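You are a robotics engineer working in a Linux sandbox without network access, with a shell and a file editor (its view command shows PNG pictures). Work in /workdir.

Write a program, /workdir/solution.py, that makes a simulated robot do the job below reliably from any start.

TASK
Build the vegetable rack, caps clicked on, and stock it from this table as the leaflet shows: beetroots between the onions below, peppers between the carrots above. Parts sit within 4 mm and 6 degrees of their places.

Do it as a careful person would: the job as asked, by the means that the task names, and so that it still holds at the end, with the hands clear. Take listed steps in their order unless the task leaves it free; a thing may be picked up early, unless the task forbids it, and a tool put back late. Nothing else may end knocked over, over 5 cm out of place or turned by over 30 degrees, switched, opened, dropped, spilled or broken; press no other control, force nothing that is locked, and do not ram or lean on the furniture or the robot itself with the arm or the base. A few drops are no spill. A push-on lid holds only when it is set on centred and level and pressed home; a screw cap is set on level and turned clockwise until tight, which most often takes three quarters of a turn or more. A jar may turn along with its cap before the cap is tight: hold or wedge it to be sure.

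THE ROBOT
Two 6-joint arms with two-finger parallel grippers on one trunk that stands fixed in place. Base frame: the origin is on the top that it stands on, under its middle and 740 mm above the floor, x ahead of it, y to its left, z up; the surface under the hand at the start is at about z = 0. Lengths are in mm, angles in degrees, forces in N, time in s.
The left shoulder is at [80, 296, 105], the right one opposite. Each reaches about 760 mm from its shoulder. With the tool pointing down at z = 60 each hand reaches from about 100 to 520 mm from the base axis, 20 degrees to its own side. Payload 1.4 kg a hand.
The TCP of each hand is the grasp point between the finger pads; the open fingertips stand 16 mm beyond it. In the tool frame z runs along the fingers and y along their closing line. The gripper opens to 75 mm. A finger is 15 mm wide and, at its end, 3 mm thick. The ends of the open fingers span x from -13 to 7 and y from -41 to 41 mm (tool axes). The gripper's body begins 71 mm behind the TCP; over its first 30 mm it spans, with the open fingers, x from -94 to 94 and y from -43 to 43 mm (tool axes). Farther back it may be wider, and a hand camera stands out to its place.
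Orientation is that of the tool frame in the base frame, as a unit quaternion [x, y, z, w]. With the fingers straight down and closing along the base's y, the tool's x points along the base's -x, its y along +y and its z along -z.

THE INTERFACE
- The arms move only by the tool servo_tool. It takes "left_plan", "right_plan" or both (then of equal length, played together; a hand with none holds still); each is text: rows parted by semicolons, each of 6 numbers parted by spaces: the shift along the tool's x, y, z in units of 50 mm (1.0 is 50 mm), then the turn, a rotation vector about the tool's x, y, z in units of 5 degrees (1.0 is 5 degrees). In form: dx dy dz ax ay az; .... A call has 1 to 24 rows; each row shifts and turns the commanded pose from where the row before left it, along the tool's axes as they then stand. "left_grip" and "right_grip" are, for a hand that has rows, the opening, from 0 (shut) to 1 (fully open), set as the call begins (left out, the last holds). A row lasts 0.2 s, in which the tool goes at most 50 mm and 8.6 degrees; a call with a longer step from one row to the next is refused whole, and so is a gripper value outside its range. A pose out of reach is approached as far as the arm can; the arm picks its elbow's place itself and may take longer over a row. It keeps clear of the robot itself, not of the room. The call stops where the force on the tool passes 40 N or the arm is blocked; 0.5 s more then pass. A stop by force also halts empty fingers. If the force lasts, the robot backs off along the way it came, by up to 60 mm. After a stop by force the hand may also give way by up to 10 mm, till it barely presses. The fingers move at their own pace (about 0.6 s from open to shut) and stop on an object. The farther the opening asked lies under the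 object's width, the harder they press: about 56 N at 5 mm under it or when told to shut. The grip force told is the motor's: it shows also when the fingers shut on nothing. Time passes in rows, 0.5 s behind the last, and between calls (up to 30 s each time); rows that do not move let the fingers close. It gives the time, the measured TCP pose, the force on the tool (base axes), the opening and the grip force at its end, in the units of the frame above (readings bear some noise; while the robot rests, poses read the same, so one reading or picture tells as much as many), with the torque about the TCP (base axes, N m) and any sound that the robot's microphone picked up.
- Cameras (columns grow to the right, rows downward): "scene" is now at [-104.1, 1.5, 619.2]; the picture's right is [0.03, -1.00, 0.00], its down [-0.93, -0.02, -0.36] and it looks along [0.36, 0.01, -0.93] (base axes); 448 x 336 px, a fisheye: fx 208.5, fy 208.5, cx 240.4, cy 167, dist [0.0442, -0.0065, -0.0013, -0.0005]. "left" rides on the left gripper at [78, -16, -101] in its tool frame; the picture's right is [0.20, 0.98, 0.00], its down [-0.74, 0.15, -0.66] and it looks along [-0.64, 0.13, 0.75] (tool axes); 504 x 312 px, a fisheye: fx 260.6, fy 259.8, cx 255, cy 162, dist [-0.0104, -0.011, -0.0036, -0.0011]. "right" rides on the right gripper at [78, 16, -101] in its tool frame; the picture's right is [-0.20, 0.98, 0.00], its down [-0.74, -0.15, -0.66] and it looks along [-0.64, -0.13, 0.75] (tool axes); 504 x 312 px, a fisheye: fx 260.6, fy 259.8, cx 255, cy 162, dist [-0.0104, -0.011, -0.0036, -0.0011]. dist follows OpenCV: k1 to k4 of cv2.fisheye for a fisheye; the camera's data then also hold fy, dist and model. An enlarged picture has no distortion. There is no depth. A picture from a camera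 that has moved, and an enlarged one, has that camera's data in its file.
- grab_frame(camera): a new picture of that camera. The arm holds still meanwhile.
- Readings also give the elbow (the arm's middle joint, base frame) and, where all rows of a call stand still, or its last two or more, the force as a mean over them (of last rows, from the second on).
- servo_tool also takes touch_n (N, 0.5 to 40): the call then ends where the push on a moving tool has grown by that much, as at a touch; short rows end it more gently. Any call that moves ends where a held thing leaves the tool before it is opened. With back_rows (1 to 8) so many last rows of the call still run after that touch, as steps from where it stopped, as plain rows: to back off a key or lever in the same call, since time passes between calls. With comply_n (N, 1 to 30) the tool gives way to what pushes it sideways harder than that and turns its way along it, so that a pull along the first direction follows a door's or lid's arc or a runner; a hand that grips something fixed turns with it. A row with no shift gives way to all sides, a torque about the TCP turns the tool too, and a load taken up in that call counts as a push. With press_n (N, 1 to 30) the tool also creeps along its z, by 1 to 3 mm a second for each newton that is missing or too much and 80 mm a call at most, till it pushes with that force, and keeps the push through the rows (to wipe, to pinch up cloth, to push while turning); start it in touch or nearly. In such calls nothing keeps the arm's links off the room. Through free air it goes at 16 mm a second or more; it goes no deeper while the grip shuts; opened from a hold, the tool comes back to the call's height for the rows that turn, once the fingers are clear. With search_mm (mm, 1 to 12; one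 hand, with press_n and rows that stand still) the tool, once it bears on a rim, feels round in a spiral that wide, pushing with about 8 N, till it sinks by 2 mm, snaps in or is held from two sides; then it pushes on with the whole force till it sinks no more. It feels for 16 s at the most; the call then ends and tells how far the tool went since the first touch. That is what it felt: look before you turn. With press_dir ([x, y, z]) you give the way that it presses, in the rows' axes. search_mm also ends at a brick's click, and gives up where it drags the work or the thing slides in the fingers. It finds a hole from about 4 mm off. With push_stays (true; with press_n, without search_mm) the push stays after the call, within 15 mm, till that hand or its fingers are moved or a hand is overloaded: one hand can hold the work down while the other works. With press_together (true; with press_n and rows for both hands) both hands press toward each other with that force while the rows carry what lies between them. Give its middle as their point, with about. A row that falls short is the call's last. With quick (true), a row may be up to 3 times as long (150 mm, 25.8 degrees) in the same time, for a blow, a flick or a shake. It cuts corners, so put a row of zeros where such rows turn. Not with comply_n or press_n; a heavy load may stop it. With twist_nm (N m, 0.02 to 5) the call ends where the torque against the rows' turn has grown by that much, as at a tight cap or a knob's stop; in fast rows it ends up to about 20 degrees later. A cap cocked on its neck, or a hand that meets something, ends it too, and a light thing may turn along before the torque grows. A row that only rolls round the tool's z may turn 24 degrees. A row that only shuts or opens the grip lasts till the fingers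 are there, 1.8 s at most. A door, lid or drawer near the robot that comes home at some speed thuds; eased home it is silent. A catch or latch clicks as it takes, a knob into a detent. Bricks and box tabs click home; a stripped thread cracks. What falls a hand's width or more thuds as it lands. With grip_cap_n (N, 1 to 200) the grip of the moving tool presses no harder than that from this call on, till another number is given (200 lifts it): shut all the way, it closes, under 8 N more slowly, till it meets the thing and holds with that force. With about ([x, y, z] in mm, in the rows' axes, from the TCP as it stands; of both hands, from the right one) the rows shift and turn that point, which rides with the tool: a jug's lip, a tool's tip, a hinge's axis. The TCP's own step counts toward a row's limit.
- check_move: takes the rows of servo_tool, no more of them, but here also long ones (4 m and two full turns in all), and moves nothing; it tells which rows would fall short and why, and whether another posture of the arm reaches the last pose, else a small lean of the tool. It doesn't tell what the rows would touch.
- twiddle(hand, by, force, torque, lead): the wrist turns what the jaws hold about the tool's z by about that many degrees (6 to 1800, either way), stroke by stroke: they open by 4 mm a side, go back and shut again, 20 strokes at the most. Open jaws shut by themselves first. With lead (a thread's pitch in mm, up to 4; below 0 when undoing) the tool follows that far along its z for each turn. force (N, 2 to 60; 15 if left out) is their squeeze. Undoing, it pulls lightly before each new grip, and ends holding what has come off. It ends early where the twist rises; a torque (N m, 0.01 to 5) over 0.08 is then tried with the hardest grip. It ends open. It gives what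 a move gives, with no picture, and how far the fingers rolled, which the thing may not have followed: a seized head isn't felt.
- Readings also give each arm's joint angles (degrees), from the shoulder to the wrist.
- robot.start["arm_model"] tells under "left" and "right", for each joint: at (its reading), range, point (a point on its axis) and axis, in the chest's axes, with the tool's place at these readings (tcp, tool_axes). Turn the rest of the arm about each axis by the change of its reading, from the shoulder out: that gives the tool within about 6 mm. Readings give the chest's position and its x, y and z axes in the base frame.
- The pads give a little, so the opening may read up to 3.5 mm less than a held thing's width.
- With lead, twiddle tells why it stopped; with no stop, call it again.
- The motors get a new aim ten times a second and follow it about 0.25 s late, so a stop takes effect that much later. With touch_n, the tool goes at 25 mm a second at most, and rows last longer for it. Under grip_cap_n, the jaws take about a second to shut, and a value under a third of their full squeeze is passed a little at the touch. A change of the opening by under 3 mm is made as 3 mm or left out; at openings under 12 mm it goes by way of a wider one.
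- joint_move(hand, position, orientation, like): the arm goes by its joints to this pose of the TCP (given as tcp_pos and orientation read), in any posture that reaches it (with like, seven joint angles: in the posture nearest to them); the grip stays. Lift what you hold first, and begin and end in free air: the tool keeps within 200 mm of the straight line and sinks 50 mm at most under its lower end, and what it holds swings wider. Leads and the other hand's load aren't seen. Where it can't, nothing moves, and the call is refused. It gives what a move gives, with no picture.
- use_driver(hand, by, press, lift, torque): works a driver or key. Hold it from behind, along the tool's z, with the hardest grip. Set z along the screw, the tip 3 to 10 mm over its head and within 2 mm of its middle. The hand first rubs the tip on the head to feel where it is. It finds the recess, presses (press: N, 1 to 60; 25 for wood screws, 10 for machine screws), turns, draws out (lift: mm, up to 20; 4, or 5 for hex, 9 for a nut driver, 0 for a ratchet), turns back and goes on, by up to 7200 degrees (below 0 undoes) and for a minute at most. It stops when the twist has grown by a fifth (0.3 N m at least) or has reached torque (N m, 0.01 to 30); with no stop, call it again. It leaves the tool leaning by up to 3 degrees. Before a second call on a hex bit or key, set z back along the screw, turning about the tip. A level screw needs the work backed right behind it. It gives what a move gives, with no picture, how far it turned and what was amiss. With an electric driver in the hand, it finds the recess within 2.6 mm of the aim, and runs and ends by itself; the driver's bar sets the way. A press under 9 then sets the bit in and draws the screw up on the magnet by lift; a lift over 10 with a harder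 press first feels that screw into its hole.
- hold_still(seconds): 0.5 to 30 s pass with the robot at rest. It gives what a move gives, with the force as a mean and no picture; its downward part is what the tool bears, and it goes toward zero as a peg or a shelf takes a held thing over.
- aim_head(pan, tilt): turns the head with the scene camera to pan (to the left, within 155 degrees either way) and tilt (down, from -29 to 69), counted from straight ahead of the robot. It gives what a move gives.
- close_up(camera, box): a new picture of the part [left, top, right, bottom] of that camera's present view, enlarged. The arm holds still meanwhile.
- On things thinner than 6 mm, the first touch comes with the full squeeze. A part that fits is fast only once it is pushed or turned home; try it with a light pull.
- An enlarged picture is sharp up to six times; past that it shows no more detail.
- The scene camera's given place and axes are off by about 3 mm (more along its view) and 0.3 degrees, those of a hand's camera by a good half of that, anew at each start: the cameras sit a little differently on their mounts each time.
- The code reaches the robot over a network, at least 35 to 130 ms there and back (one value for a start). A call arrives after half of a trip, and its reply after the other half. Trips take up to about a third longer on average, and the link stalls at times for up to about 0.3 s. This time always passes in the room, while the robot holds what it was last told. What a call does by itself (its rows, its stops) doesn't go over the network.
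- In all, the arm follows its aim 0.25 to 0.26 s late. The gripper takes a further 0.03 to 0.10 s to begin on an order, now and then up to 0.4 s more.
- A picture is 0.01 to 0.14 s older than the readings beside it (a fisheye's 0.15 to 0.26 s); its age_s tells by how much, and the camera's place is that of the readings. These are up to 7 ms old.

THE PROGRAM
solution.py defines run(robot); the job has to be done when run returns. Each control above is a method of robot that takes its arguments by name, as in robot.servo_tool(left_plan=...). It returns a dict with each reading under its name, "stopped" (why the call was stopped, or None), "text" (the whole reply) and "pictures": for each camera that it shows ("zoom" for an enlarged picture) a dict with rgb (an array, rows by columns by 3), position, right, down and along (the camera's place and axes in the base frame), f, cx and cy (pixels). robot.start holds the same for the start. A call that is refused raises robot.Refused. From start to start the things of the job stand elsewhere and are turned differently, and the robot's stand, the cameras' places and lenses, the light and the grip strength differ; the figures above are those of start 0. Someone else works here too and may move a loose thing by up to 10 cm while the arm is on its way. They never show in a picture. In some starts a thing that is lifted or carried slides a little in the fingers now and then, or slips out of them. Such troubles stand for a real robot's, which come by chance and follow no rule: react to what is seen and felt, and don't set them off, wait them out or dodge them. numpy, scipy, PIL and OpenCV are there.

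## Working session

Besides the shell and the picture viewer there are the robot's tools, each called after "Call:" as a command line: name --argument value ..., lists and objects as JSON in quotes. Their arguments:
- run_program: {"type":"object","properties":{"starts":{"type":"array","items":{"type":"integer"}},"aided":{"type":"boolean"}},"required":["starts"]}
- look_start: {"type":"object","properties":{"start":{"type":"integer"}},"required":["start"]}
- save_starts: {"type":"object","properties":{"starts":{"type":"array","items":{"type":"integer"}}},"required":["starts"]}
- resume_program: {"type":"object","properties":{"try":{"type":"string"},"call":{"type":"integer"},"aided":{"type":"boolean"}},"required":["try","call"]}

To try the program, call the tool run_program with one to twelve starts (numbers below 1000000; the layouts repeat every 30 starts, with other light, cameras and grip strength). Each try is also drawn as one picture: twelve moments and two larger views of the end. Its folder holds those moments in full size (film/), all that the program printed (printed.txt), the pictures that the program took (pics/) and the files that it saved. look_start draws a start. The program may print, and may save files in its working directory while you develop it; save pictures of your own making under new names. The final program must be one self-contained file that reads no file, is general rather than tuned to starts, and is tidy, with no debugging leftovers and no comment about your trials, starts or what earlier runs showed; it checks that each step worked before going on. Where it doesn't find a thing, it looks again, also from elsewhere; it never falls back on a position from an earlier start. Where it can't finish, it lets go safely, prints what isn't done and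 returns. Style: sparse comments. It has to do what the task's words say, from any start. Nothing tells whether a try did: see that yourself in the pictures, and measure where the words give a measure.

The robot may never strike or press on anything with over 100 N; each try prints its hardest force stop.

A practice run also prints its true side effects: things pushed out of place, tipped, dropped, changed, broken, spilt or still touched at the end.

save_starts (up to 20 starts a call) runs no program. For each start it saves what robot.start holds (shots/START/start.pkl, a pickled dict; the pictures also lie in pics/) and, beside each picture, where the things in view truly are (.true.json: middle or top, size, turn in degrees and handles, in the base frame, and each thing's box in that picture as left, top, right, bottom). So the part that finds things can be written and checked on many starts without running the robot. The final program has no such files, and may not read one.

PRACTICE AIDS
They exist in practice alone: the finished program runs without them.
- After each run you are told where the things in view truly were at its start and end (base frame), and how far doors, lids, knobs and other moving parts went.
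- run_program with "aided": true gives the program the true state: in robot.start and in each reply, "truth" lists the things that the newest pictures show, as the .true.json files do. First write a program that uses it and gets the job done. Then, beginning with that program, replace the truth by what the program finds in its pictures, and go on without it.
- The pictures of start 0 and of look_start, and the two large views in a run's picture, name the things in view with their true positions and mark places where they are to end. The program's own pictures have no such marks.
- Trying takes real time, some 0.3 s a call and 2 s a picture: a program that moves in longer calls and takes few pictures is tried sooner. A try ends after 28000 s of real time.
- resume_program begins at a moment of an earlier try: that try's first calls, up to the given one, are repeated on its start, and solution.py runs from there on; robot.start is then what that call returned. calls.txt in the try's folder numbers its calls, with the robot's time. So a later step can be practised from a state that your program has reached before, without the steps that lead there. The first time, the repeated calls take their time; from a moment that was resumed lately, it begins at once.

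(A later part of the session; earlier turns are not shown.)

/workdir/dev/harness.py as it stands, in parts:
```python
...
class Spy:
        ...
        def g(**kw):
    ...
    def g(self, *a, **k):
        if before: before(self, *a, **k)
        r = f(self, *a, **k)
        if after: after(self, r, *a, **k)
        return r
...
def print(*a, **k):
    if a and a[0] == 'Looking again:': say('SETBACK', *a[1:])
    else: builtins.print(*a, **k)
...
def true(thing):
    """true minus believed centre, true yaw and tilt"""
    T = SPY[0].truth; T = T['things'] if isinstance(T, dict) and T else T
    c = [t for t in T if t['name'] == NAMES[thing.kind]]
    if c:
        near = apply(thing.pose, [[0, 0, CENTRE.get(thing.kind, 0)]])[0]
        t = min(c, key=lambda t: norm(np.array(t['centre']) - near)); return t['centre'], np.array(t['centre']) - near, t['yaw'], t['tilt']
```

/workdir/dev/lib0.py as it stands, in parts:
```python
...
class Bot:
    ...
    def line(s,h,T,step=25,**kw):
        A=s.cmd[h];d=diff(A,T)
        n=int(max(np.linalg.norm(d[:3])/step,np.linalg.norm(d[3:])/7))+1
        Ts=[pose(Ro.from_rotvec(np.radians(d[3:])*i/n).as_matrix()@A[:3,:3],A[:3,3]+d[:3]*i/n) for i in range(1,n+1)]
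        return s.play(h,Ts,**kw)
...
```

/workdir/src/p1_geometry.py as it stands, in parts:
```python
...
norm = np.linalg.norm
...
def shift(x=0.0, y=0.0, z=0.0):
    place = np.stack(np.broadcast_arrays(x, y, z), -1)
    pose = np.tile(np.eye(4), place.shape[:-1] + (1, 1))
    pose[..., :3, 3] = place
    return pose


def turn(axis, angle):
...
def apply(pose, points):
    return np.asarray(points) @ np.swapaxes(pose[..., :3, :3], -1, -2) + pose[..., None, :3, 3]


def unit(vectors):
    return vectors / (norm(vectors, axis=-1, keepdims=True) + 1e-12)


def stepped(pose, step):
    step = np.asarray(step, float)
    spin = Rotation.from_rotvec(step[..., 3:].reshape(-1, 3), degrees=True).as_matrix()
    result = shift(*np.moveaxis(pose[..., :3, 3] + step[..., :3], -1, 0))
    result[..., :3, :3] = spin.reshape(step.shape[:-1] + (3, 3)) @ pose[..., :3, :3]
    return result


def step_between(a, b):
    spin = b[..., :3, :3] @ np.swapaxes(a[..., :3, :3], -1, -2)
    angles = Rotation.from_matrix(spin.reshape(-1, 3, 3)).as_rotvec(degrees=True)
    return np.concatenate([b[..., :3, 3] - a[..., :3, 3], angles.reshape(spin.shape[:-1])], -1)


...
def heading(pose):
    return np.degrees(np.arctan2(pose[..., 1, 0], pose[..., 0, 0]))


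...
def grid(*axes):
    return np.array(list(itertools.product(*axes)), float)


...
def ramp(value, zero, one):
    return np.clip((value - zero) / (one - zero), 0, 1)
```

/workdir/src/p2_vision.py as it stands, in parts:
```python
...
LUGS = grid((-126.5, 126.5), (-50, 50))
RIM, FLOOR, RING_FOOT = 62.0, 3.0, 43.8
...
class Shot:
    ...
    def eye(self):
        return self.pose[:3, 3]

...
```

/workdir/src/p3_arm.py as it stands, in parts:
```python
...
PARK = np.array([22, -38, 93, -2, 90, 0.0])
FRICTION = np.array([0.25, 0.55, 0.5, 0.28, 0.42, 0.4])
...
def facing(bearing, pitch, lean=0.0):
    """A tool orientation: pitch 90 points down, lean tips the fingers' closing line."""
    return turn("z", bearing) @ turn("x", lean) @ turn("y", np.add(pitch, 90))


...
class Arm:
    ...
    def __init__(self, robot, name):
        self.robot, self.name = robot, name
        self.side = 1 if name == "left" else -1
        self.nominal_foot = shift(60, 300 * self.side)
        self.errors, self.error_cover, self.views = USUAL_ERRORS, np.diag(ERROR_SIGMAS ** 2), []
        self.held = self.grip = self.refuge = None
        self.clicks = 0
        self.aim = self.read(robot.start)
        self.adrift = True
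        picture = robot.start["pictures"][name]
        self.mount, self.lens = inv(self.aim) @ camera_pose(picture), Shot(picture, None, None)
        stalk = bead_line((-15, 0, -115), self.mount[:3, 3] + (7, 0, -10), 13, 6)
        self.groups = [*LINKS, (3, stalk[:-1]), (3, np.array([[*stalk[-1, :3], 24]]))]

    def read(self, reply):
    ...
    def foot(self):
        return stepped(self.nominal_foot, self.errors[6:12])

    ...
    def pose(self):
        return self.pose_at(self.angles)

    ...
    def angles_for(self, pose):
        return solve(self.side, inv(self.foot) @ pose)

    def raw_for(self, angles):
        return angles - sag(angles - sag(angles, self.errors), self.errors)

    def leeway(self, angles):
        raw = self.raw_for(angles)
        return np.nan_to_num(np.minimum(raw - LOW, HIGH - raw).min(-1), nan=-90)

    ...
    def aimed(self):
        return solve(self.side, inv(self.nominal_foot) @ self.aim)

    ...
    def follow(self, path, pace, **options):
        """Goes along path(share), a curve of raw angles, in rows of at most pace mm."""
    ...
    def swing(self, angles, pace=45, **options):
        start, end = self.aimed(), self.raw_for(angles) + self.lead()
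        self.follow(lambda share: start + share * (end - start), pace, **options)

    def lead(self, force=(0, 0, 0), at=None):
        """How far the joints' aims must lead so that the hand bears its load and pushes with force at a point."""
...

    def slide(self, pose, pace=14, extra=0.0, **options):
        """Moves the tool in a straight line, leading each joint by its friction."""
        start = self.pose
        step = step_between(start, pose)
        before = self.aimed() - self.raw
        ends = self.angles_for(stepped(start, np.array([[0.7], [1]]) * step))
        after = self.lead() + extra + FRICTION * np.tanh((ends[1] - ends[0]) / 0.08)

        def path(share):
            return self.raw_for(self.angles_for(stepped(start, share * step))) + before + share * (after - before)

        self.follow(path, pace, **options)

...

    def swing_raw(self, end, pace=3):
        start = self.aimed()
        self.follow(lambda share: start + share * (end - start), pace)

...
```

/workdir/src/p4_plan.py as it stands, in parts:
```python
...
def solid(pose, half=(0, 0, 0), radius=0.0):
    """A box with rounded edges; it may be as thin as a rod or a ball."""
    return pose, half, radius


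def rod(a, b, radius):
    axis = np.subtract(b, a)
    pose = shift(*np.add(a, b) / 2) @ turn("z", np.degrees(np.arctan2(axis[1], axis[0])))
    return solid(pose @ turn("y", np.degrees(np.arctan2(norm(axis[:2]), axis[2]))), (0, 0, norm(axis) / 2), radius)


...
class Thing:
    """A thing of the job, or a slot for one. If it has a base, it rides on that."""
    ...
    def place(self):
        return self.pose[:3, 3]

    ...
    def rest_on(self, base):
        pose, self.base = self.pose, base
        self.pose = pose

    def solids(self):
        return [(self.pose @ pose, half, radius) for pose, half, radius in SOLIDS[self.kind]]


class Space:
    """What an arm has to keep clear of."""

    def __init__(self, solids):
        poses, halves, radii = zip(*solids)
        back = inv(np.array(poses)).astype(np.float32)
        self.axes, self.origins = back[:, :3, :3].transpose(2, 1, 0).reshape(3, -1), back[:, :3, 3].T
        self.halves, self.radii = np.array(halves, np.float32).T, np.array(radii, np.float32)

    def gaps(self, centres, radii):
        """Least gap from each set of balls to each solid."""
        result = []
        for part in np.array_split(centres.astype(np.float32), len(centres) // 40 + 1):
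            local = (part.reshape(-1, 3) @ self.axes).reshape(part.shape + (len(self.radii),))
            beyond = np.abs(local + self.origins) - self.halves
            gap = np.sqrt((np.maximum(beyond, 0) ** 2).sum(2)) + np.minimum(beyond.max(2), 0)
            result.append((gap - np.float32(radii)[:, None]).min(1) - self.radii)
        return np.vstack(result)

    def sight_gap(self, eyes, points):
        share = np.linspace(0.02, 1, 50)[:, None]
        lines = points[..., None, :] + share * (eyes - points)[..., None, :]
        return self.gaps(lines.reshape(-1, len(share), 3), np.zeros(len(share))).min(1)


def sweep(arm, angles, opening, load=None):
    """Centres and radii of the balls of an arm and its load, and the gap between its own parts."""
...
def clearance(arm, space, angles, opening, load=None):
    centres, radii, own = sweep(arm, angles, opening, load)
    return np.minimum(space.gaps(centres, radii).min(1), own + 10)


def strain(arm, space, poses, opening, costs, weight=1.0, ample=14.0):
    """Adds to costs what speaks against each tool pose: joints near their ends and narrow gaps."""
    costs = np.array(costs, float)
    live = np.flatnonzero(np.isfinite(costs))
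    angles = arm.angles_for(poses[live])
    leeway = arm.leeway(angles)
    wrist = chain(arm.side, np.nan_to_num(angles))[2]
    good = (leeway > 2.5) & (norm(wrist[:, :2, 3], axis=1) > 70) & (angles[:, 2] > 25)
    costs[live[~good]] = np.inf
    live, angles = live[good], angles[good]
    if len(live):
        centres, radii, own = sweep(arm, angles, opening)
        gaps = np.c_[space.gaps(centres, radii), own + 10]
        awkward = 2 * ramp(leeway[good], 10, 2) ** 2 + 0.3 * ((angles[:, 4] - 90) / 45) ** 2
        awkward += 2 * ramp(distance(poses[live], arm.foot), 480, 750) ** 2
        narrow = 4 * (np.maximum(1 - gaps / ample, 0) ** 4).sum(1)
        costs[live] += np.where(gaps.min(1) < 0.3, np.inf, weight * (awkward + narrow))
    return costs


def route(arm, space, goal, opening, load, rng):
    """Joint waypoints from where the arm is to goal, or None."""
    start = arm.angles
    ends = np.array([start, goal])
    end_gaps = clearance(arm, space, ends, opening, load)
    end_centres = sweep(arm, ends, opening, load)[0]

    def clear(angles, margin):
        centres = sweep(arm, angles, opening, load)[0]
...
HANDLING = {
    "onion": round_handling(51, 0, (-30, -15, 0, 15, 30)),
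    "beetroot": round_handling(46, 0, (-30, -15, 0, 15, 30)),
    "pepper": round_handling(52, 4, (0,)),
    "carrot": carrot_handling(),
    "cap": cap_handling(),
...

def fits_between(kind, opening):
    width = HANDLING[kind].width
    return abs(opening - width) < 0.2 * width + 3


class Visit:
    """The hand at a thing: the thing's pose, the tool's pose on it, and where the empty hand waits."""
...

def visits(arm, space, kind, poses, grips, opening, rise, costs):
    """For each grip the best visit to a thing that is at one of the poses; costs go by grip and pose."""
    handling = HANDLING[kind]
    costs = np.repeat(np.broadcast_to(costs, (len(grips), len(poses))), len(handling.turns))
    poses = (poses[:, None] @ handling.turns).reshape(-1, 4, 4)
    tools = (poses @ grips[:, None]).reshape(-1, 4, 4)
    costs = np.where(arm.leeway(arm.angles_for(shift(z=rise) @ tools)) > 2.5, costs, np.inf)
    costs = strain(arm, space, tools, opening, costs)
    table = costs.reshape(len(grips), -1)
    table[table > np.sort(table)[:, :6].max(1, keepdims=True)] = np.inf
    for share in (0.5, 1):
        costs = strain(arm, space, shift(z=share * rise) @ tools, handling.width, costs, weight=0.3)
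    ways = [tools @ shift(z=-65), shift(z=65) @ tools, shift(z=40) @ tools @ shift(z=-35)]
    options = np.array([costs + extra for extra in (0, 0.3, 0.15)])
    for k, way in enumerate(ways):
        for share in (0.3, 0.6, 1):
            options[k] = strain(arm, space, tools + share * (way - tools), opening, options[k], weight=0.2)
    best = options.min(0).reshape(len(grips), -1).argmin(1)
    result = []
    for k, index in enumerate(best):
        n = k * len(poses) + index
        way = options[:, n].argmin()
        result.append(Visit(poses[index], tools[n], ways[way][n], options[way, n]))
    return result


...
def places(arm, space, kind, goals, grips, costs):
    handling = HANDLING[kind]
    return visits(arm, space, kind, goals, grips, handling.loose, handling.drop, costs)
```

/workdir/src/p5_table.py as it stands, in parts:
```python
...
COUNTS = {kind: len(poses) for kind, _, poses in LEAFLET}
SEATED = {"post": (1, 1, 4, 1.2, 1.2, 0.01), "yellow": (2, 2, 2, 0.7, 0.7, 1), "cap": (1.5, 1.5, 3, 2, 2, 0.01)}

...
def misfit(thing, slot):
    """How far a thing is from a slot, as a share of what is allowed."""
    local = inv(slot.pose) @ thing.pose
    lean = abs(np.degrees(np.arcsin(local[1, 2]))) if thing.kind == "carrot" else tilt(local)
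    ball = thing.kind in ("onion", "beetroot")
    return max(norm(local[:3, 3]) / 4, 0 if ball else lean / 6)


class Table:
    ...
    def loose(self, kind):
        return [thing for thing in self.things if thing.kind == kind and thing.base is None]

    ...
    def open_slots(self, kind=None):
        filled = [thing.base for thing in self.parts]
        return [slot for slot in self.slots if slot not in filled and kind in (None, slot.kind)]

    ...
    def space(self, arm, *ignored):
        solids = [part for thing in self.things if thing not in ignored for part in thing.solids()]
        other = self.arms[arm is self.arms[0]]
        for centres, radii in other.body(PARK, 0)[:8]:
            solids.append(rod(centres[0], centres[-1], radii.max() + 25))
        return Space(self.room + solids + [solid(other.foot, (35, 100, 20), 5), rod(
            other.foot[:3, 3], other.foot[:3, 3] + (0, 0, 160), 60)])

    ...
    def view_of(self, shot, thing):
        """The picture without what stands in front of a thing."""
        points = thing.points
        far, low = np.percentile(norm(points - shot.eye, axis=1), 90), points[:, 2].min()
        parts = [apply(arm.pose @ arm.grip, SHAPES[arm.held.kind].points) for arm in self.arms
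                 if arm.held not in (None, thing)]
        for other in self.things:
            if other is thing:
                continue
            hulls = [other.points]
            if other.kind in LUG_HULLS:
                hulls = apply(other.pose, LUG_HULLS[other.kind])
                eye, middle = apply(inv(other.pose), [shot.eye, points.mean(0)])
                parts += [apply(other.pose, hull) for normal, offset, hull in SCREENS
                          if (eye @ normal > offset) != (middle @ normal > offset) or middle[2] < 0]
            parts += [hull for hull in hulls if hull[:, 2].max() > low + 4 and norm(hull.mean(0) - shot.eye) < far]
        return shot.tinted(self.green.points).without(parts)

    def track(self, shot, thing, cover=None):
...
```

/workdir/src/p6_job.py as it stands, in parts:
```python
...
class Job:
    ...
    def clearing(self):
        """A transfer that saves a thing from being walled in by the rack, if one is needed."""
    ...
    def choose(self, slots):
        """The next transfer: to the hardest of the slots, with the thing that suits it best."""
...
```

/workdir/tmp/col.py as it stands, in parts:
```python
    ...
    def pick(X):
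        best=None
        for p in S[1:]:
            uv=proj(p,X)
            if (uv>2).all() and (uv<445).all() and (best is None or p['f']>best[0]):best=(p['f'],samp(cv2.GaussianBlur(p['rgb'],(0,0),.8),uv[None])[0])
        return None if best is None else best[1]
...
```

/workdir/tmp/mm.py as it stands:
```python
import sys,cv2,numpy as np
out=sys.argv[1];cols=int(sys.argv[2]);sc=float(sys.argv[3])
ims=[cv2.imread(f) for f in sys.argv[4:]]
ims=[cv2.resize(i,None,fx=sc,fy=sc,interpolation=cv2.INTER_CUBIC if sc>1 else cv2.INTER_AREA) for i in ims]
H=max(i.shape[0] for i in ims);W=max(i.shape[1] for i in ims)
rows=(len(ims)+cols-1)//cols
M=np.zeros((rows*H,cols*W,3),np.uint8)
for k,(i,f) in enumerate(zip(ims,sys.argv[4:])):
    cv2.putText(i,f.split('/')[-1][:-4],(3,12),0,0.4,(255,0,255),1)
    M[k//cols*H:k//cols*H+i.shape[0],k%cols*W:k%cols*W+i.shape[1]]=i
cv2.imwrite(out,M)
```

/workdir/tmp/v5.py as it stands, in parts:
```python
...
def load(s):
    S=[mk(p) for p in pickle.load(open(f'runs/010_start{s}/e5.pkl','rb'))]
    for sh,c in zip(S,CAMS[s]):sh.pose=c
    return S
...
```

```bash
cd /workdir && python3 - <<'EOF'
def sub(path, old, new):
    s=open(path).read(); assert s.count(old)==1,(path,old,s.count(old)); open(path,'w').write(s.replace(old,new))
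def between(path,a,b,new):
    s=open(path).read(); i=s.index(a); j=s.index(b,i); open(path,'w').write(s[:i]+new+s[j:])
A='src/p3_arm.py'
sub(A,'''        self.clicks = 0
''','''        self.clicks, self.lags = 0, np.array([-FRICTION, FRICTION])
''')
sub(A,'''        start, end = self.aimed(), self.raw_for(angles) + self.lead()
''','''        self.lags = (self.lags + (-FRICTION, FRICTION)) / 2
        start, end = self.aimed(), self.raw_for(angles) + self.lead()
''')
between(A,'    def slide(self','    def swing_raw','''    def lag(self, sense):
        """How far the joints trail their aims as they turn backward (-1) or forward (1)."""
        return self.lags[0] + (self.lags[1] - self.lags[0]) * (sense + 1) / 2

    def slide(self, pose, pace=14):
        """Moves the tool in a straight line."""
        start = self.pose
        step = step_between(start, pose)
        before = self.aimed() - self.raw
        ends = self.angles_for(stepped(start, np.array([[0.7], [1]]) * step))
        after = self.lead() + self.lag(np.tanh((ends[1] - ends[0]) / 0.08))

        def path(share):
            return self.raw_for(self.angles_for(stepped(start, share * step))) + before + share * (after - before)

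        self.follow(path, pace)

    def settle(self, pose, point=(0, 0, 0), within=1.0, tries=5):
        """Creeps up on a pose in free air, learning the lags, until a point of the tool is close enough."""
        goal = self.raw_for(self.angles_for(pose))
        for _ in range(tries):
            miss = apply(pose, [point])[0] - apply(self.pose, [point])[0]
            if norm(miss * (1, 1, 0.4)) < within:
                break
            sense = np.sign(goal - self.raw) * (np.abs(goal - self.raw) > 0.09)
            self.swing_raw(goal + self.lead() + self.lag(sense), 5)
            gains = np.where(sense == [[-1], [1]], 0.8, 0.25) * np.abs(sense)
            self.lags = np.clip(self.lags + gains * np.clip(goal - self.raw, -0.5, 0.5), -1.6, 1.6)

''')
P='src/p4_plan.py'
sub(P,'''    """What an arm has to keep clear of."""

    def __init__(self, solids):
''','''    """What an arm has to keep clear of, and from where the head watches."""

    def __init__(self, solids, eye=None):
        self.eye = eye
''')
sub(P,'''def route(arm,''','''def screening(arm, eye, tools, opening, points):
    """For each tool pose, the share of its points that the arm hides from the eye."""
    centres, radii, _ = sweep(arm, arm.angles_for(tools), opening)
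    rays = unit(points - eye)
    along = np.minimum((centres - eye) @ np.swapaxes(rays, 1, 2), norm(points - eye, axis=-1)[:, None])
    gaps = norm((centres - eye)[:, :, None] - along[..., None] * rays[:, None], axis=-1) - radii[:, None]
    return ramp(gaps.min(1), 9, 0).mean(1)


def route(arm,''')
sub(P,'''def visits(arm, space, kind, poses, grips, opening, rise, costs):
    """For each grip the best visit to a thing that is at one of the poses; costs go by grip and pose."""''',
'''def visits(arm, space, kind, poses, grips, opening, rise, costs, watched=None):
    """For each grip the best visit to a thing that is at one of the poses; costs go by grip and pose."""''')
sub(P,'''    table = costs.reshape(len(grips), -1)
''','''    live = np.flatnonzero(np.isfinite(costs))
    if watched is not None and len(live):
        points = apply(shift(z=rise) @ poses[live % len(poses)], watched)
        costs[live] += 2.5 * screening(arm, space.eye, shift(z=rise) @ tools[live], opening, points)
    table = costs.reshape(len(grips), -1)
''')
sub(P,'''handling.loose, handling.drop, costs)''','''handling.loose, handling.drop, costs, WATCHED.get(kind))''')
sub(P,'''

def fits_between(kind, opening):
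    width = HANDLING[kind].width
    return abs(opening - width) < 0.2 * width + 3
''','''# Points of the fitted parts that the head should see as they go home.
WATCHED = {"post": grid([0], [0], (-14, 0, 40, 80)), "cap": grid([0], [0], (-12, 2)), "yellow": np.c_[LUGS, [RIM] * 4]}


def fits_between(kind, opening):
    width = HANDLING[kind].width
    return abs(opening - width) < 0.2 * width + 3
''')
T='src/p5_table.py'
sub(T,'''other.foot[:3, 3] + (0, 0, 160), 60)])''','''other.foot[:3, 3] + (0, 0, 160), 60)], self.overview.eye)''')
sub(T,'''SEATED = {"post": (1, 1, 4, 1.2, 1.2, 0.01),''','''SEATED = {"post": (0.7, 0.7, 12, 0.5, 0.5, 0.01),''')
sub(T,'''    return max(norm(local[:3, 3]) / 4, 0 if ball else lean / 6)''','''    return max(norm(local[:3, 3] * (1, 1, 0.5 if thing.kind in SEATED else 1)) / 4, 0 if ball else lean / 6)''')
sub(T,'''        far, low = np.percentile(norm(points - shot.eye, axis=1), 90), points[:, 2].min()
''','''        far, low = np.percentile(norm((points - shot.eye)[:, :2], axis=1), 90), points[:, 2].min()
''')
sub(T,'''            parts += [hull for hull in hulls if hull[:, 2].max() > low + 4 and norm(hull.mean(0) - shot.eye) < far]
''','''            parts += [hull for hull in hulls
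                      if hull[:, 2].max() > low + 4 and norm((hull.mean(0) - shot.eye)[:2]) < far]
''')
EOF
cat > dev/offline.py <<'EOF'
import pickle,json,time,sys,glob
for f in sorted(glob.glob('/workdir/src/p*.py')): exec(open(f).read())
np.set_printoptions(precision=1,suppress=True,linewidth=170)
class R: pass
def pitch(T): return np.degrees(np.arcsin(-T[2, 2]))
def world(s):
    r=R();r.start=pickle.load(open(f'/workdir/shots/{s}/start.pkl','rb'));j=Job(r);T=j.table
    for a in j.arms:a.raw=PARK.copy();a.views=[0]*6
    d={}
    for f in glob.glob(f'/workdir/shots/{s}/pics/000_*.true.json'):
        for t in json.load(open(f))['things']: d[(t['name'],tuple(t['centre']))]=t
    th=list(d.values());g=lambda n:[t for t in th if t['name']==n]
    P=lambda t,z=None:shift(*t['centre'][:2],t['centre'][2] if z is None else z)@turn('z',t['yaw'])
    T.green.pose=P(g('green basket')[0],0);T.yellow.pose=P(g('yellow basket')[0],0)
    p=np.array([t['centre'] for t in g('rack post')]);u=p[np.argmax(p[:,0])]-p[np.argmin(p[:,0])]
    T.holder.pose=shift(*p.mean(0)[:2],0)@turn('z',np.degrees(np.arctan2(u[1],u[0])))
    L=[Thing('post',P(t,6)) for t in g('rack post')]
    for k,n in (('onion','red onion'),('beetroot','beetroot'),('pepper','green pepper')):L+=[Thing(k,P(t)) for t in g(n)]
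    L+=[Thing('carrot',P(t)@turn('y',86)) for t in g('carrot')]
    c=np.mean([t['centre'] for t in g('carrot')],0);rng=np.random.default_rng(s)
    v=np.mean([t.place for t in L if t.kind in('onion','beetroot','pepper')],0)
    T.tray=Thing('tray',shift(v[0]+10,v[1]-10,0))
    for o in ((-35,125),(35,125),(-35,-120),(20,-130)):
        for _ in range(100):
            q=c[:2]+o+rng.normal(size=2)*15
            if q[0]<515 and Space(sum([t.solids() for t in L+[T.green,T.yellow]],[])).gaps(np.array([[[*q,9]]]),[12]).min()>12:break
        L.append(Thing('cap',shift(*q,0)))
    T.parts+=L
    ymin=min(t.place[1] for t in L)
    T.room=[solid(shift(z=-50),(2000,2000,50)),rod((0,0,0),(-170,0,600),55),solid(shift(830),(100,2000,2000)),solid(shift(y=ymin-180),(2000,100,2000)),
      solid(shift(570,c[1]-200,0)@turn('y',30)@shift(20,0,150),(20,230,150)),
      solid(shift(400,T.holder.place[1]+245,40),(280,200,40))]+T.tray.solids()[::-1]
    T.overview=R();T.overview.eye=np.array([-95,0,630.])
    return j
if __name__=='__main__':
  for s in map(int,sys.argv[1:]):
    j=world(s);T=j.table;t0=time.time();out=[];last=None
    for _ in range(40):
        if not T.open_slots():break
        slots=T.open_slots(T.open_slots()[0].kind)
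        try: w=(slots[0].kind=='post' and not j.cleared and j.clearing()) or j.choose(slots)
        except Setback as e:
            out.append('\n  !!'+str(e));t=T.loose(slots[0].kind)[0];t.base,t.local=slots[0],np.eye(4);continue
        k=w.thing.kind;x=''
        if k in WATCHED and w.slot.base:
            up=shift(z=HANDLING[k].drop);h=screening(w.arm,T.overview.eye,(up@w.place.tool)[None],HANDLING[k].loose,apply(up@w.place.pose,WATCHED[k])[None])[0]
            if h>.2:x='h%.1f'%h
        w.thing.base=None;w.thing.pose=w.place.pose;w.thing.rest_on(w.slot if w.slot.base else None)
        if k=='carrot' and w.slot.base: x='s%.0f'%norm(w.thing.local[:3,3])
        out.append(('|'+k[:3]+' ' if k!=last else '')+('' if w.slot.base else '*')+f'{w.arm.name[0]}{w.cost:.0f}p{pitch(w.pick.tool):.0f}{x}');last=k
    print(s,'%.0fs'%(time.time()-t0),T.green.place[:2],' '.join(out),flush=True)
EOF
export OMP_NUM_THREADS=1 OPENBLAS_NUM_THREADS=1; (timeout 560 python3 dev/offline.py $(seq 0 14) > tmp/o1 2>&1 &) ; timeout 560 python3 dev/offline.py $(seq 15 29) > tmp/o2 2>&1; sleep 5; cat tmp/o1 tmp/o2
```

```text
0 33s [290. -85.] |oni r3p65 r3p75 r1p90 r4p72 |bee r0p80 r0p90 |cap *r10p85 |pos l2p45 l1p45 l0p65 l0p70 |yel l3p55h0.4 |cap r6p55h0.6 l5p60 l4p60 r4p60 |car r9p69s40 *r11p79 r7p80s8 |pep r1p70 r1p60
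Traceback (most recent call last):
  File "/workdir/dev/offline.py", line 41, in <module>
    try: w=(slots[0].kind=='post' and not j.cleared and j.clearing()) or j.choose(slots)
                                                                         ~~~~~~~~^^^^^^^
  File "<string>", line 208, in choose
Setback: a pepper is not to be found

During handling of the above exception, another exception occurred:

Traceback (most recent call last):
  File "/workdir/dev/offline.py", line 43, in <module>
    out.append('\n  !!'+str(e));t=T.loose(slots[0].kind)[0];t.base,t.local=slots[0],np.eye(4);continue
                                  ~~~~~~~~~~~~~~~~~~~~~~^^^
IndexError: list index out of range
15 36s [ 255. -271.] |oni r2p75 r3p75 r2p75 r3p75 |bee r0p70 r0p90 |pos r0p55 r1p50 l0p60 l0p60 |yel r3p55 |cap l6p55h0.8 r5p60 r5p60 r5p55 
  !!no way to move a carrot |car r10p80s8 |pep r1p60 r1p60
16 25s [257. -62.] |oni r3p65 r3p75 r1p90 r3p75 |bee r0p70 r0p90 |pos l1p50 l1p50 l0p70 l0p70 |yel l2p55 |cap r7p55h0.8 l6p60h1.0 r5p60 r4p60 |car r8p79s32 *r9p70 l7p70s16 |pep r1p60 r1p60
17 22s [231. -46.] |oni r3p65 r3p75 r1p90 r4p72 |bee r0p80 r0p90 |pos l1p55 l0p55 l0p70 l1p60 |yel l2p55 |cap l7p55h0.5 r6p60h1.0 r5p60 l5p55 |car l8p70s40 *l10p70 l7p70s16 |pep r2p70 r0p70
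18 29s [177.  62.] |oni l2p75 r3p75 r1p90 r3p75 |bee r0p80 r0p80 |pos l1p55 l0p60 l0p65 l0p65 |yel l1p64 |cap l7p50h1.0 r6p55h1.0 l6p60h1.0 r4p60 |car l7p70s40 *l9p80 l7p80s8 |pep r1p70 r1p60
19 25s [283.  43.] |oni l2p75 r3p75 r1p90 r4p72 |bee r0p90 r0p90 |pos l0p60 l0p65 l0p65 l0p70 |yel l2p69h0.2 |cap l6p55h0.7 r6p60h1.0 l5p55 l7p55 |car l9p79s32 *l9p70 l6p70s16 |pep l1p60 r1p60
20 31s [259.  39.] |oni r3p72 r4p75 r1p90 r3p75 |bee r0p90 r0p90 |pos l0p60 l0p65 l0p65 l0p70 |yel l6p69h0.4 |cap l6p60h0.7 l6p60h1.0 l6p55 r5p60 |car l7p80s32 *l8p80 l6p70s16 |pep l2p50 r1p60
21 29s [ 275. -239.] |oni r3p72 r3p75 r1p80 r3p75 |bee r0p70 r0p90 |pos r0p60 r0p55 l0p60 l0p60 |yel r3p64h0.2 |cap r6p60h0.7 r5p55 r4p60 r4p65 |car r9p90s40 r9p80s0 |pep r1p60 r1p60
22 39s [229. -49.] |oni r3p65 r3p75 r1p90 r3p75 |bee r0p90 r0p90 |cap *r10p80 |pos l1p50 l0p60 l0p70 l0p70 |yel l3p69h0.5 |cap l6p55h1.0 r6p60h1.0 r5p55 r9p60 |car r7p70s40 *r9p80 r7p80s8 |pep r1p70 r1p60
23 17s [212.  -5.] |oni r3p50 r3p75 r1p90 r4p75 |bee r0p70 r0p90 |pos l1p70h0.2 l0p70 l0p65 l0p65 |yel r1p64 |cap l6p65h1.0 r6p65h1.0 l5p60 r4p60 |car r7p80s8 l11p70s32 |pep r1p60 r1p60
24 25s [241.  77.] |oni l3p70 r4p75 r1p90 r4p72 |bee r0p90 r0p80 |pos l0p60 l0p65 l0p70 l0p70 |yel l2p69h0.5 |cap l8p55h1.0 r6p60h1.0 l5p60 l4p60 |car l9p69s40 *l8p80 l6p80s8 |pep r1p60 r1p60
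25 24s [210.  35.] |oni r3p50 r3p75 r1p80 r3p75 |bee r0p70 r0p90 |pos l1p70h0.2 l1p70h0.2 l0p65 l0p65 |yel l2p60 |cap r6p60h1.0 l6p65h1.0 r4p60 l4p60 |car l7p80s40 l8p80s0 |pep r1p60 r1p60
26 33s [ 249. -264.] |oni r2p75 r3p75 r1p70 r3p75 |bee r0p70 r0p90 |pos r0p60 r0p60 l0p55 l0p60 |yel r4p64h0.2 |cap l6p55h1.0 r5p55 r5p55 r7p50 
  !!no way to move a carrot 
  !!no way to move a carrot |pep r1p60 r1p60
27 23s [259. -23.] |oni r3p65 r3p75 r1p90 r5p72 |bee r0p80 r0p90 |pos l0p50 l0p55 l0p70 l0p70 |yel l2p55 |cap l7p45h1.0 r6p60h0.2 l5p55 r4p60 |car l7p70s40 *l11p79 l7p70s16 |pep r2p50 r1p60
28 31s [229. -61.] |oni r3p65 r3p75 r1p90 r4p72 |bee r0p70 r0p90 |pos l1p50 l0p50 l0p70 l0p70 |yel l1p60 |cap r7p55h1.0 l5p60h1.0 r5p60 l7p45h0.9 |car l8p70s40 *r11p70 r7p90s0 |pep r1p60 r1p60
29 28s [262.  47.] |oni l3p65 r3p75 r1p90 r4p72 |bee r0p70 r0p90 |pos l0p60 l0p65 l0p65 l0p70 |yel l3p55 |cap l7p55h1.0 l6p60h1.0 l5p55 r4p60 |car l9p70s40 *l9p70 l7p80s8 |pep r1p60 r1p70
```

```bash
cd /workdir && cat > tmp/car.py <<'EOF'
import sys; sys.argv,args=sys.argv[:1],sys.argv[1:]
exec(open('/workdir/dev/offline.py').read().split("if __name__")[0])
for s in map(int,args):
    j=world(s);T=j.table;out=[]
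    for slot in T.open_slots():
        if slot.kind=='carrot':break
        for t in T.loose(slot.kind)[:1]: t.base,t.local=slot,np.eye(4)
    for slot in T.open_slots('carrot'):
        p,b,r,al=grid(np.arange(40,141,4),(0,180),np.arange(-40,41,4),np.arange(-45,46,15)).T
        base=T.yellow.pose@shift(0,slot.local[1,3],FLOOR+14.5)
        tools=base@shift(x=al)@turn('x',r)@facing(b,p)@shift(1,0,-10)
        o='%s'%slot.place[:2].round()
        for a in j.arms:
            ang=a.angles_for(tools);ok=(a.leeway(ang)>2.5)&(ang[:,2]>25)
            if not ok.any():o+=' -';continue
            g=clearance(a,T.space(a),ang[ok],33);lw=a.leeway(ang[ok]);up=a.leeway(a.angles_for(shift(z=45)@tools[ok]))
            k=np.argmax(np.minimum(g,5)+.01*np.minimum(lw,10));k2=np.argmax(np.where(up>2.5,np.minimum(g,5),-99))
            o+=' %s g%.1f p%d r%d a%d lw%d / g%.1f'%(a.name[0],g[k],pitch(tools[ok][k]),r[ok][k],al[ok][k],lw[k],g[k2] if up[k2]>2.5 else -99)
        out.append(o)
    print(s,int(heading(T.green.pose)),' || '.join(out),flush=True)
EOF
export OMP_NUM_THREADS=1 OPENBLAS_NUM_THREADS=1; (python3 tmp/car.py $(seq 0 14) > tmp/o1 2>&1 &) ; python3 tmp/car.py $(seq 15 29) > tmp/o2 2>&1; sleep 8; cat tmp/o1 tmp/o2
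```

```text
0 -92 [240. -83.] l g2.0 p66 r-16 a-45 lw4 / g1.4 r g2.3 p68 r-16 a-30 lw4 / g1.4 || [340. -87.] l g3.1 p73 r16 a-45 lw3 / g2.3 r g3.1 p73 r16 a15 lw18 / g3.1
1 -98 [182.  58.] l g2.3 p68 r-16 a45 lw6 / g1.7 r g2.7 p71 r-16 a45 lw7 / g2.0 || [282.  44.] l g3.1 p73 r16 a-30 lw19 / g3.1 r g3.1 p73 r16 a45 lw9 / g3.0
2 -87 [ 201. -346.] l g-4.5 p38 r-12 a-45 lw39 / g-7.1 r g-1.0 p73 r-8 a45 lw2 / g-4.6 || [ 301. -340.] l g-0.6 p37 r20 a-30 lw28 / g-2.1 r g3.1 p73 r16 a-45 lw19 / g3.1
3 -80 [222. -56.] l g2.7 p71 r-16 a-45 lw4 / g2.0 r g2.0 p66 r-16 a-45 lw5 / g1.2 || [320. -38.] l g3.1 p73 r16 a-45 lw8 / g2.7 r g3.1 p73 r16 a-15 lw17 / g3.1
4 -98 [ 222. -325.] l g-4.5 p38 r-12 a-45 lw24 / g-5.3 r g-4.6 p49 r40 a-45 lw23 / g-4.6 || [ 322. -339.] l g-1.5 p35 r24 a-30 lw26 / g-2.0 r g3.1 p73 r16 a0 lw21 / g3.1
5 -83 [187.  32.] l g3.0 p72 r-16 a-45 lw3 / g2.0 r g2.3 p68 r-16 a45 lw4 / g1.4 || [287.  44.] l g3.1 p73 r16 a-45 lw16 / g3.1 r g3.1 p73 r16 a15 lw11 / g3.1
6 -94 [209.  58.] l g2.3 p68 r-16 a30 lw5 / g1.4 r g2.7 p71 r-16 a45 lw2 / g1.7 || [309.  52.] l g3.1 p73 r16 a15 lw16 / g3.1 r g3.1 p73 r16 a45 lw9 / g3.0
7 -86 [116. -13.] l g3.1 p73 r-16 a-45 lw3 / g2.3 r g3.0 p72 r-16 a30 lw4 / g2.0 || [216.  -7.] l g3.1 p73 r16 a-30 lw11 / g3.0 r g3.1 p73 r16 a-15 lw12 / g3.1
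8 -82 [ 220. -276.] l g0.8 p49 r-16 a-45 lw31 / g0.6 r g-4.6 p49 r40 a0 lw19 / g-4.6 || [ 320. -262.] l g1.0 p52 r16 a-45 lw26 / g0.6 r g3.1 p73 r16 a-15 lw21 / g3.1
9 -83 [183. -27.] l g3.0 p72 r-16 a-45 lw3 / g2.0 r g2.3 p68 r-16 a-15 lw5 / g1.7 || [283. -15.] l g3.1 p73 r16 a-45 lw12 / g3.0 r g3.1 p73 r16 a-15 lw14 / g3.1
10 -96 [ 223. -332.] l g-4.5 p38 r-12 a-45 lw22 / g-5.8 r g-4.6 p49 r40 a-45 lw23 / g-4.6 || [ 323. -342.] l g-1.8 p37 r40 a-45 lw31 / g-2.0 r g3.1 p73 r16 a-45 lw21 / g3.1
11 -93 [182.  63.] l g2.7 p71 r-16 a15 lw4 / g1.7 r g2.7 p71 r-16 a45 lw4 / g2.0 || [282.  57.] l g3.1 p73 r16 a-45 lw19 / g3.1 r g3.1 p73 r16 a45 lw9 / g3.0
12 -103 [210.  56.] l g2.0 p66 r-16 a45 lw5 / g1.2 r g2.7 p71 r-16 a45 lw7 / g2.0 || [308.  34.] l g3.1 p73 r16 a-45 lw21 / g3.1 r g3.1 p73 r16 a45 lw8 / g2.7
13 -89 [ 224. -274.] l g0.8 p49 r-16 a-45 lw21 / g-0.7 r g-4.2 p79 r-4 a-45 lw2 / g-4.6 || [ 324. -272.] l g0.8 p49 r16 a-45 lw35 / g0.6 r g3.1 p73 r16 a0 lw21 / g3.1
14 -86 [ 203. -253.] l g1.0 p52 r-16 a-45 lw24 / g0.8 r g-4.2 p79 r-4 a-45 lw2 / g-4.6 || [ 303. -247.] l g1.2 p56 r16 a-45 lw23 / g0.8 r g3.1 p73 r16 a-45 lw15 / g3.1
15 -78 [ 206. -281.] l g1.0 p52 r-16 a-45 lw22 / g0.6 r g-4.6 p49 r40 a-30 lw14 / g-4.6 || [ 304. -261.] l g1.0 p52 r16 a-45 lw28 / g0.8 r g3.1 p73 r16 a-30 lw20 / g3.1
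16 -84 [207. -67.] l g2.7 p71 r-16 a-45 lw3 / g2.0 r g2.3 p68 r-16 a-45 lw4 / g1.4 || [307. -57.] l g3.1 p73 r16 a-45 lw7 / g2.7 r g3.1 p73 r16 a45 lw20 / g3.1
17 -88 [181. -48.] l g2.7 p71 r-16 a-45 lw5 / g2.0 r g2.7 p71 r-16 a0 lw4 / g1.7 || [281. -44.] l g3.1 p73 r16 a-45 lw11 / g3.0 r g3.1 p73 r16 a-15 lw15 / g3.1
18 -73 [129.  47.] l g3.1 p73 r-16 a-15 lw6 / g2.7 r g2.3 p68 r-16 a45 lw4 / g1.4 || [225.  77.] l g3.1 p73 r16 a15 lw10 / g3.0 r g3.1 p73 r16 a15 lw11 / g3.1
19 -91 [233.  44.] l g2.3 p68 r-16 a0 lw3 / g1.4 r g2.3 p68 r-16 a45 lw4 / g1.4 || [333.  42.] l g3.1 p73 r16 a-45 lw18 / g3.1 r g3.1 p73 r16 a45 lw10 / g3.0
20 -100 [210.  48.] l g2.3 p68 r-16 a15 lw2 / g1.4 r g2.7 p71 r-16 a45 lw6 / g2.0 || [308.  30.] l g3.1 p73 r16 a-45 lw20 / g3.1 r g3.1 p73 r16 a45 lw9 / g3.0
21 -88 [ 225. -241.] l g1.0 p52 r-16 a-45 lw20 / g0.8 r g-1.0 p73 r-8 a-45 lw2 / g-4.6 || [ 325. -237.] l g1.2 p56 r16 a-45 lw23 / g0.8 r g3.1 p73 r16 a-15 lw20 / g3.1
22 -101 [180. -39.] l g2.3 p68 r-16 a-45 lw3 / g1.4 r g3.0 p72 r-16 a30 lw5 / g2.3 || [278. -59.] l g3.1 p73 r16 a-45 lw14 / g3.1 r g3.1 p73 r16 a45 lw15 / g3.1
23 -173 [206.  45.] l g0.8 p61 r-12 a-45 lw3 / g-4.6 r g3.1 p73 r-16 a0 lw19 / g3.1 || [218. -55.] l g3.1 p73 r16 a15 lw21 / g3.1 r g1.8 p71 r12 a-45 lw3 / g0.1
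24 -95 [191.  81.] l g2.7 p71 r-16 a30 lw2 / g1.7 r g2.7 p71 r-16 a45 lw3 / g2.0 || [291.  73.] l g3.1 p73 r16 a-45 lw20 / g3.1 r g3.1 p73 r16 a45 lw6 / g2.7
25 -177 [207.  85.] l g1.8 p71 r-12 a-45 lw2 / g-2.8 r g3.1 p73 r-16 a-15 lw16 / g3.1 || [213. -15.] l g3.1 p73 r16 a15 lw11 / g3.1 r g1.3 p65 r12 a-45 lw3 / g-3.5
26 -89 [ 199. -265.] l g1.0 p52 r-16 a-45 lw16 / g0.6 r g-4.6 p49 r40 a-15 lw17 / g-4.6 || [ 299. -263.] l g1.0 p52 r16 a-45 lw30 / g0.8 r g3.1 p73 r16 a0 lw19 / g3.1
27 -84 [209. -28.] l g2.7 p71 r-16 a-45 lw5 / g2.0 r g2.3 p68 r-16 a0 lw3 / g1.4 || [309. -18.] l g3.1 p73 r16 a-45 lw12 / g3.0 r g3.1 p73 r16 a-15 lw14 / g3.1
28 -78 [180. -71.] l g3.0 p72 r-16 a-45 lw3 / g2.3 r g2.3 p68 r-16 a-45 lw5 / g1.4 || [278. -51.] l g3.1 p73 r16 a-45 lw6 / g2.7 r g3.1 p73 r16 a-15 lw18 / g3.1
29 -86 [212.  44.] l g2.7 p71 r-16 a-15 lw4 / g1.7 r g2.3 p68 r-16 a45 lw3 / g1.4 || [312.  50.] l g3.1 p73 r16 a-15 lw16 / g3.1 r g3.1 p73 r16 a30 lw10 / g3.0
```

```bash
cd /workdir && python3 tmp/mm.py tmp/a.png 3 0.8 runs/018_start0/f045_cap.jpg runs/018_start0/f056_cap.jpg runs/018_start0/f064_cap.jpg runs/019_start0/f276_post.jpg runs/019_start0/f283_post.jpg $(ls runs/018_start2/*yellow.jpg | tail -4); grep -n "cap" runs/018_start0/log.txt | head -20 | cut -c1-220
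```

```text
22:[18 19s]    cap (540.0 -22.0 0.0 h0.0 t0.0) 0.84 
23:[18 19s]    cap (429.6 74.3 0.0 h0.0 t0.0) 0.81 
26:[18 19s]    cap (455.7 -194.6 0.0 h0.0 t0.0) 0.77 
31:[18 19s]    cap (409.6 -174.5 0.0 h0.0 t0.0) 0.59 
35:[18 19s] TAKE right cap (409.6 -174.5 0.0 h0.0 t0.0) -> (160.0 90.0 0.0 h180.0 t0.0) SPOT cost 1.8 9.6 pitch 80 80 [19 25 97 48 92  9] [  77   32   87   64   80 -103]
67:[45 67s]    fit cap cam504 m0.79 (412.3 -173.4 -0.0 h0.0 t0.0) moved [-2.6 -0.9 -0.  -0.  -0.  -0. ] sd [1.8 1.6 0.4 0.3 0.3 0. ]
75:[56 89s]    fit cap cam504 m0.06 (160.0 91.1 33.2 h179.5 t1.0) moved [ 0.1  0.  -0.  -0.1  0.  -0. ] sd [3.  0.7 3.  1.5 3.  1.5]
81:[64 101s]    fit cap cam504 m0.48 (158.8 87.5 -0.0 h-0.0 t0.0) moved [ 3.   0.2 -0.  -0.   0.   0. ] sd [1.9 1.6 0.4 0.3 0.3 0. ]
82:[64 101s] PLACED cap (158.8 87.5 -0.0 h-0.0 t0.0) local LOOSE misfit -1.00 TRUE None
197:[187 300s]    cap (540.0 -22.0 0.0 h0.0 t0.0) 0.84 
200:[187 300s]    cap (427.6 74.3 0.0 h0.0 t0.0) 0.80 
201:[187 300s]    cap (455.7 -194.6 0.0 h0.0 t0.0) 0.78 
202:[187 300s]    cap (160.8 90.3 0.0 h0.0 t0.0) 0.75 
347:[343 530s]    cap (540.0 -22.0 0.0 h0.0 t0.0) 0.84 
349:[343 530s]    cap (427.6 74.3 0.0 h0.0 t0.0) 0.80 
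351:[343 530s]    cap (455.7 -194.6 0.0 h0.0 t0.0) 0.78 
352:[343 530s]    cap (160.8 90.3 0.0 h0.0 t0.0) 0.76 
423:[417 627s]    cap (540.0 -22.0 0.0 h0.0 t0.0) 0.84 
426:[417 627s]    cap (427.6 74.3 0.0 h0.0 t0.0) 0.80 
427:[417 627s]    cap (455.7 -194.6 0.0 h0.0 t0.0) 0.78 
```

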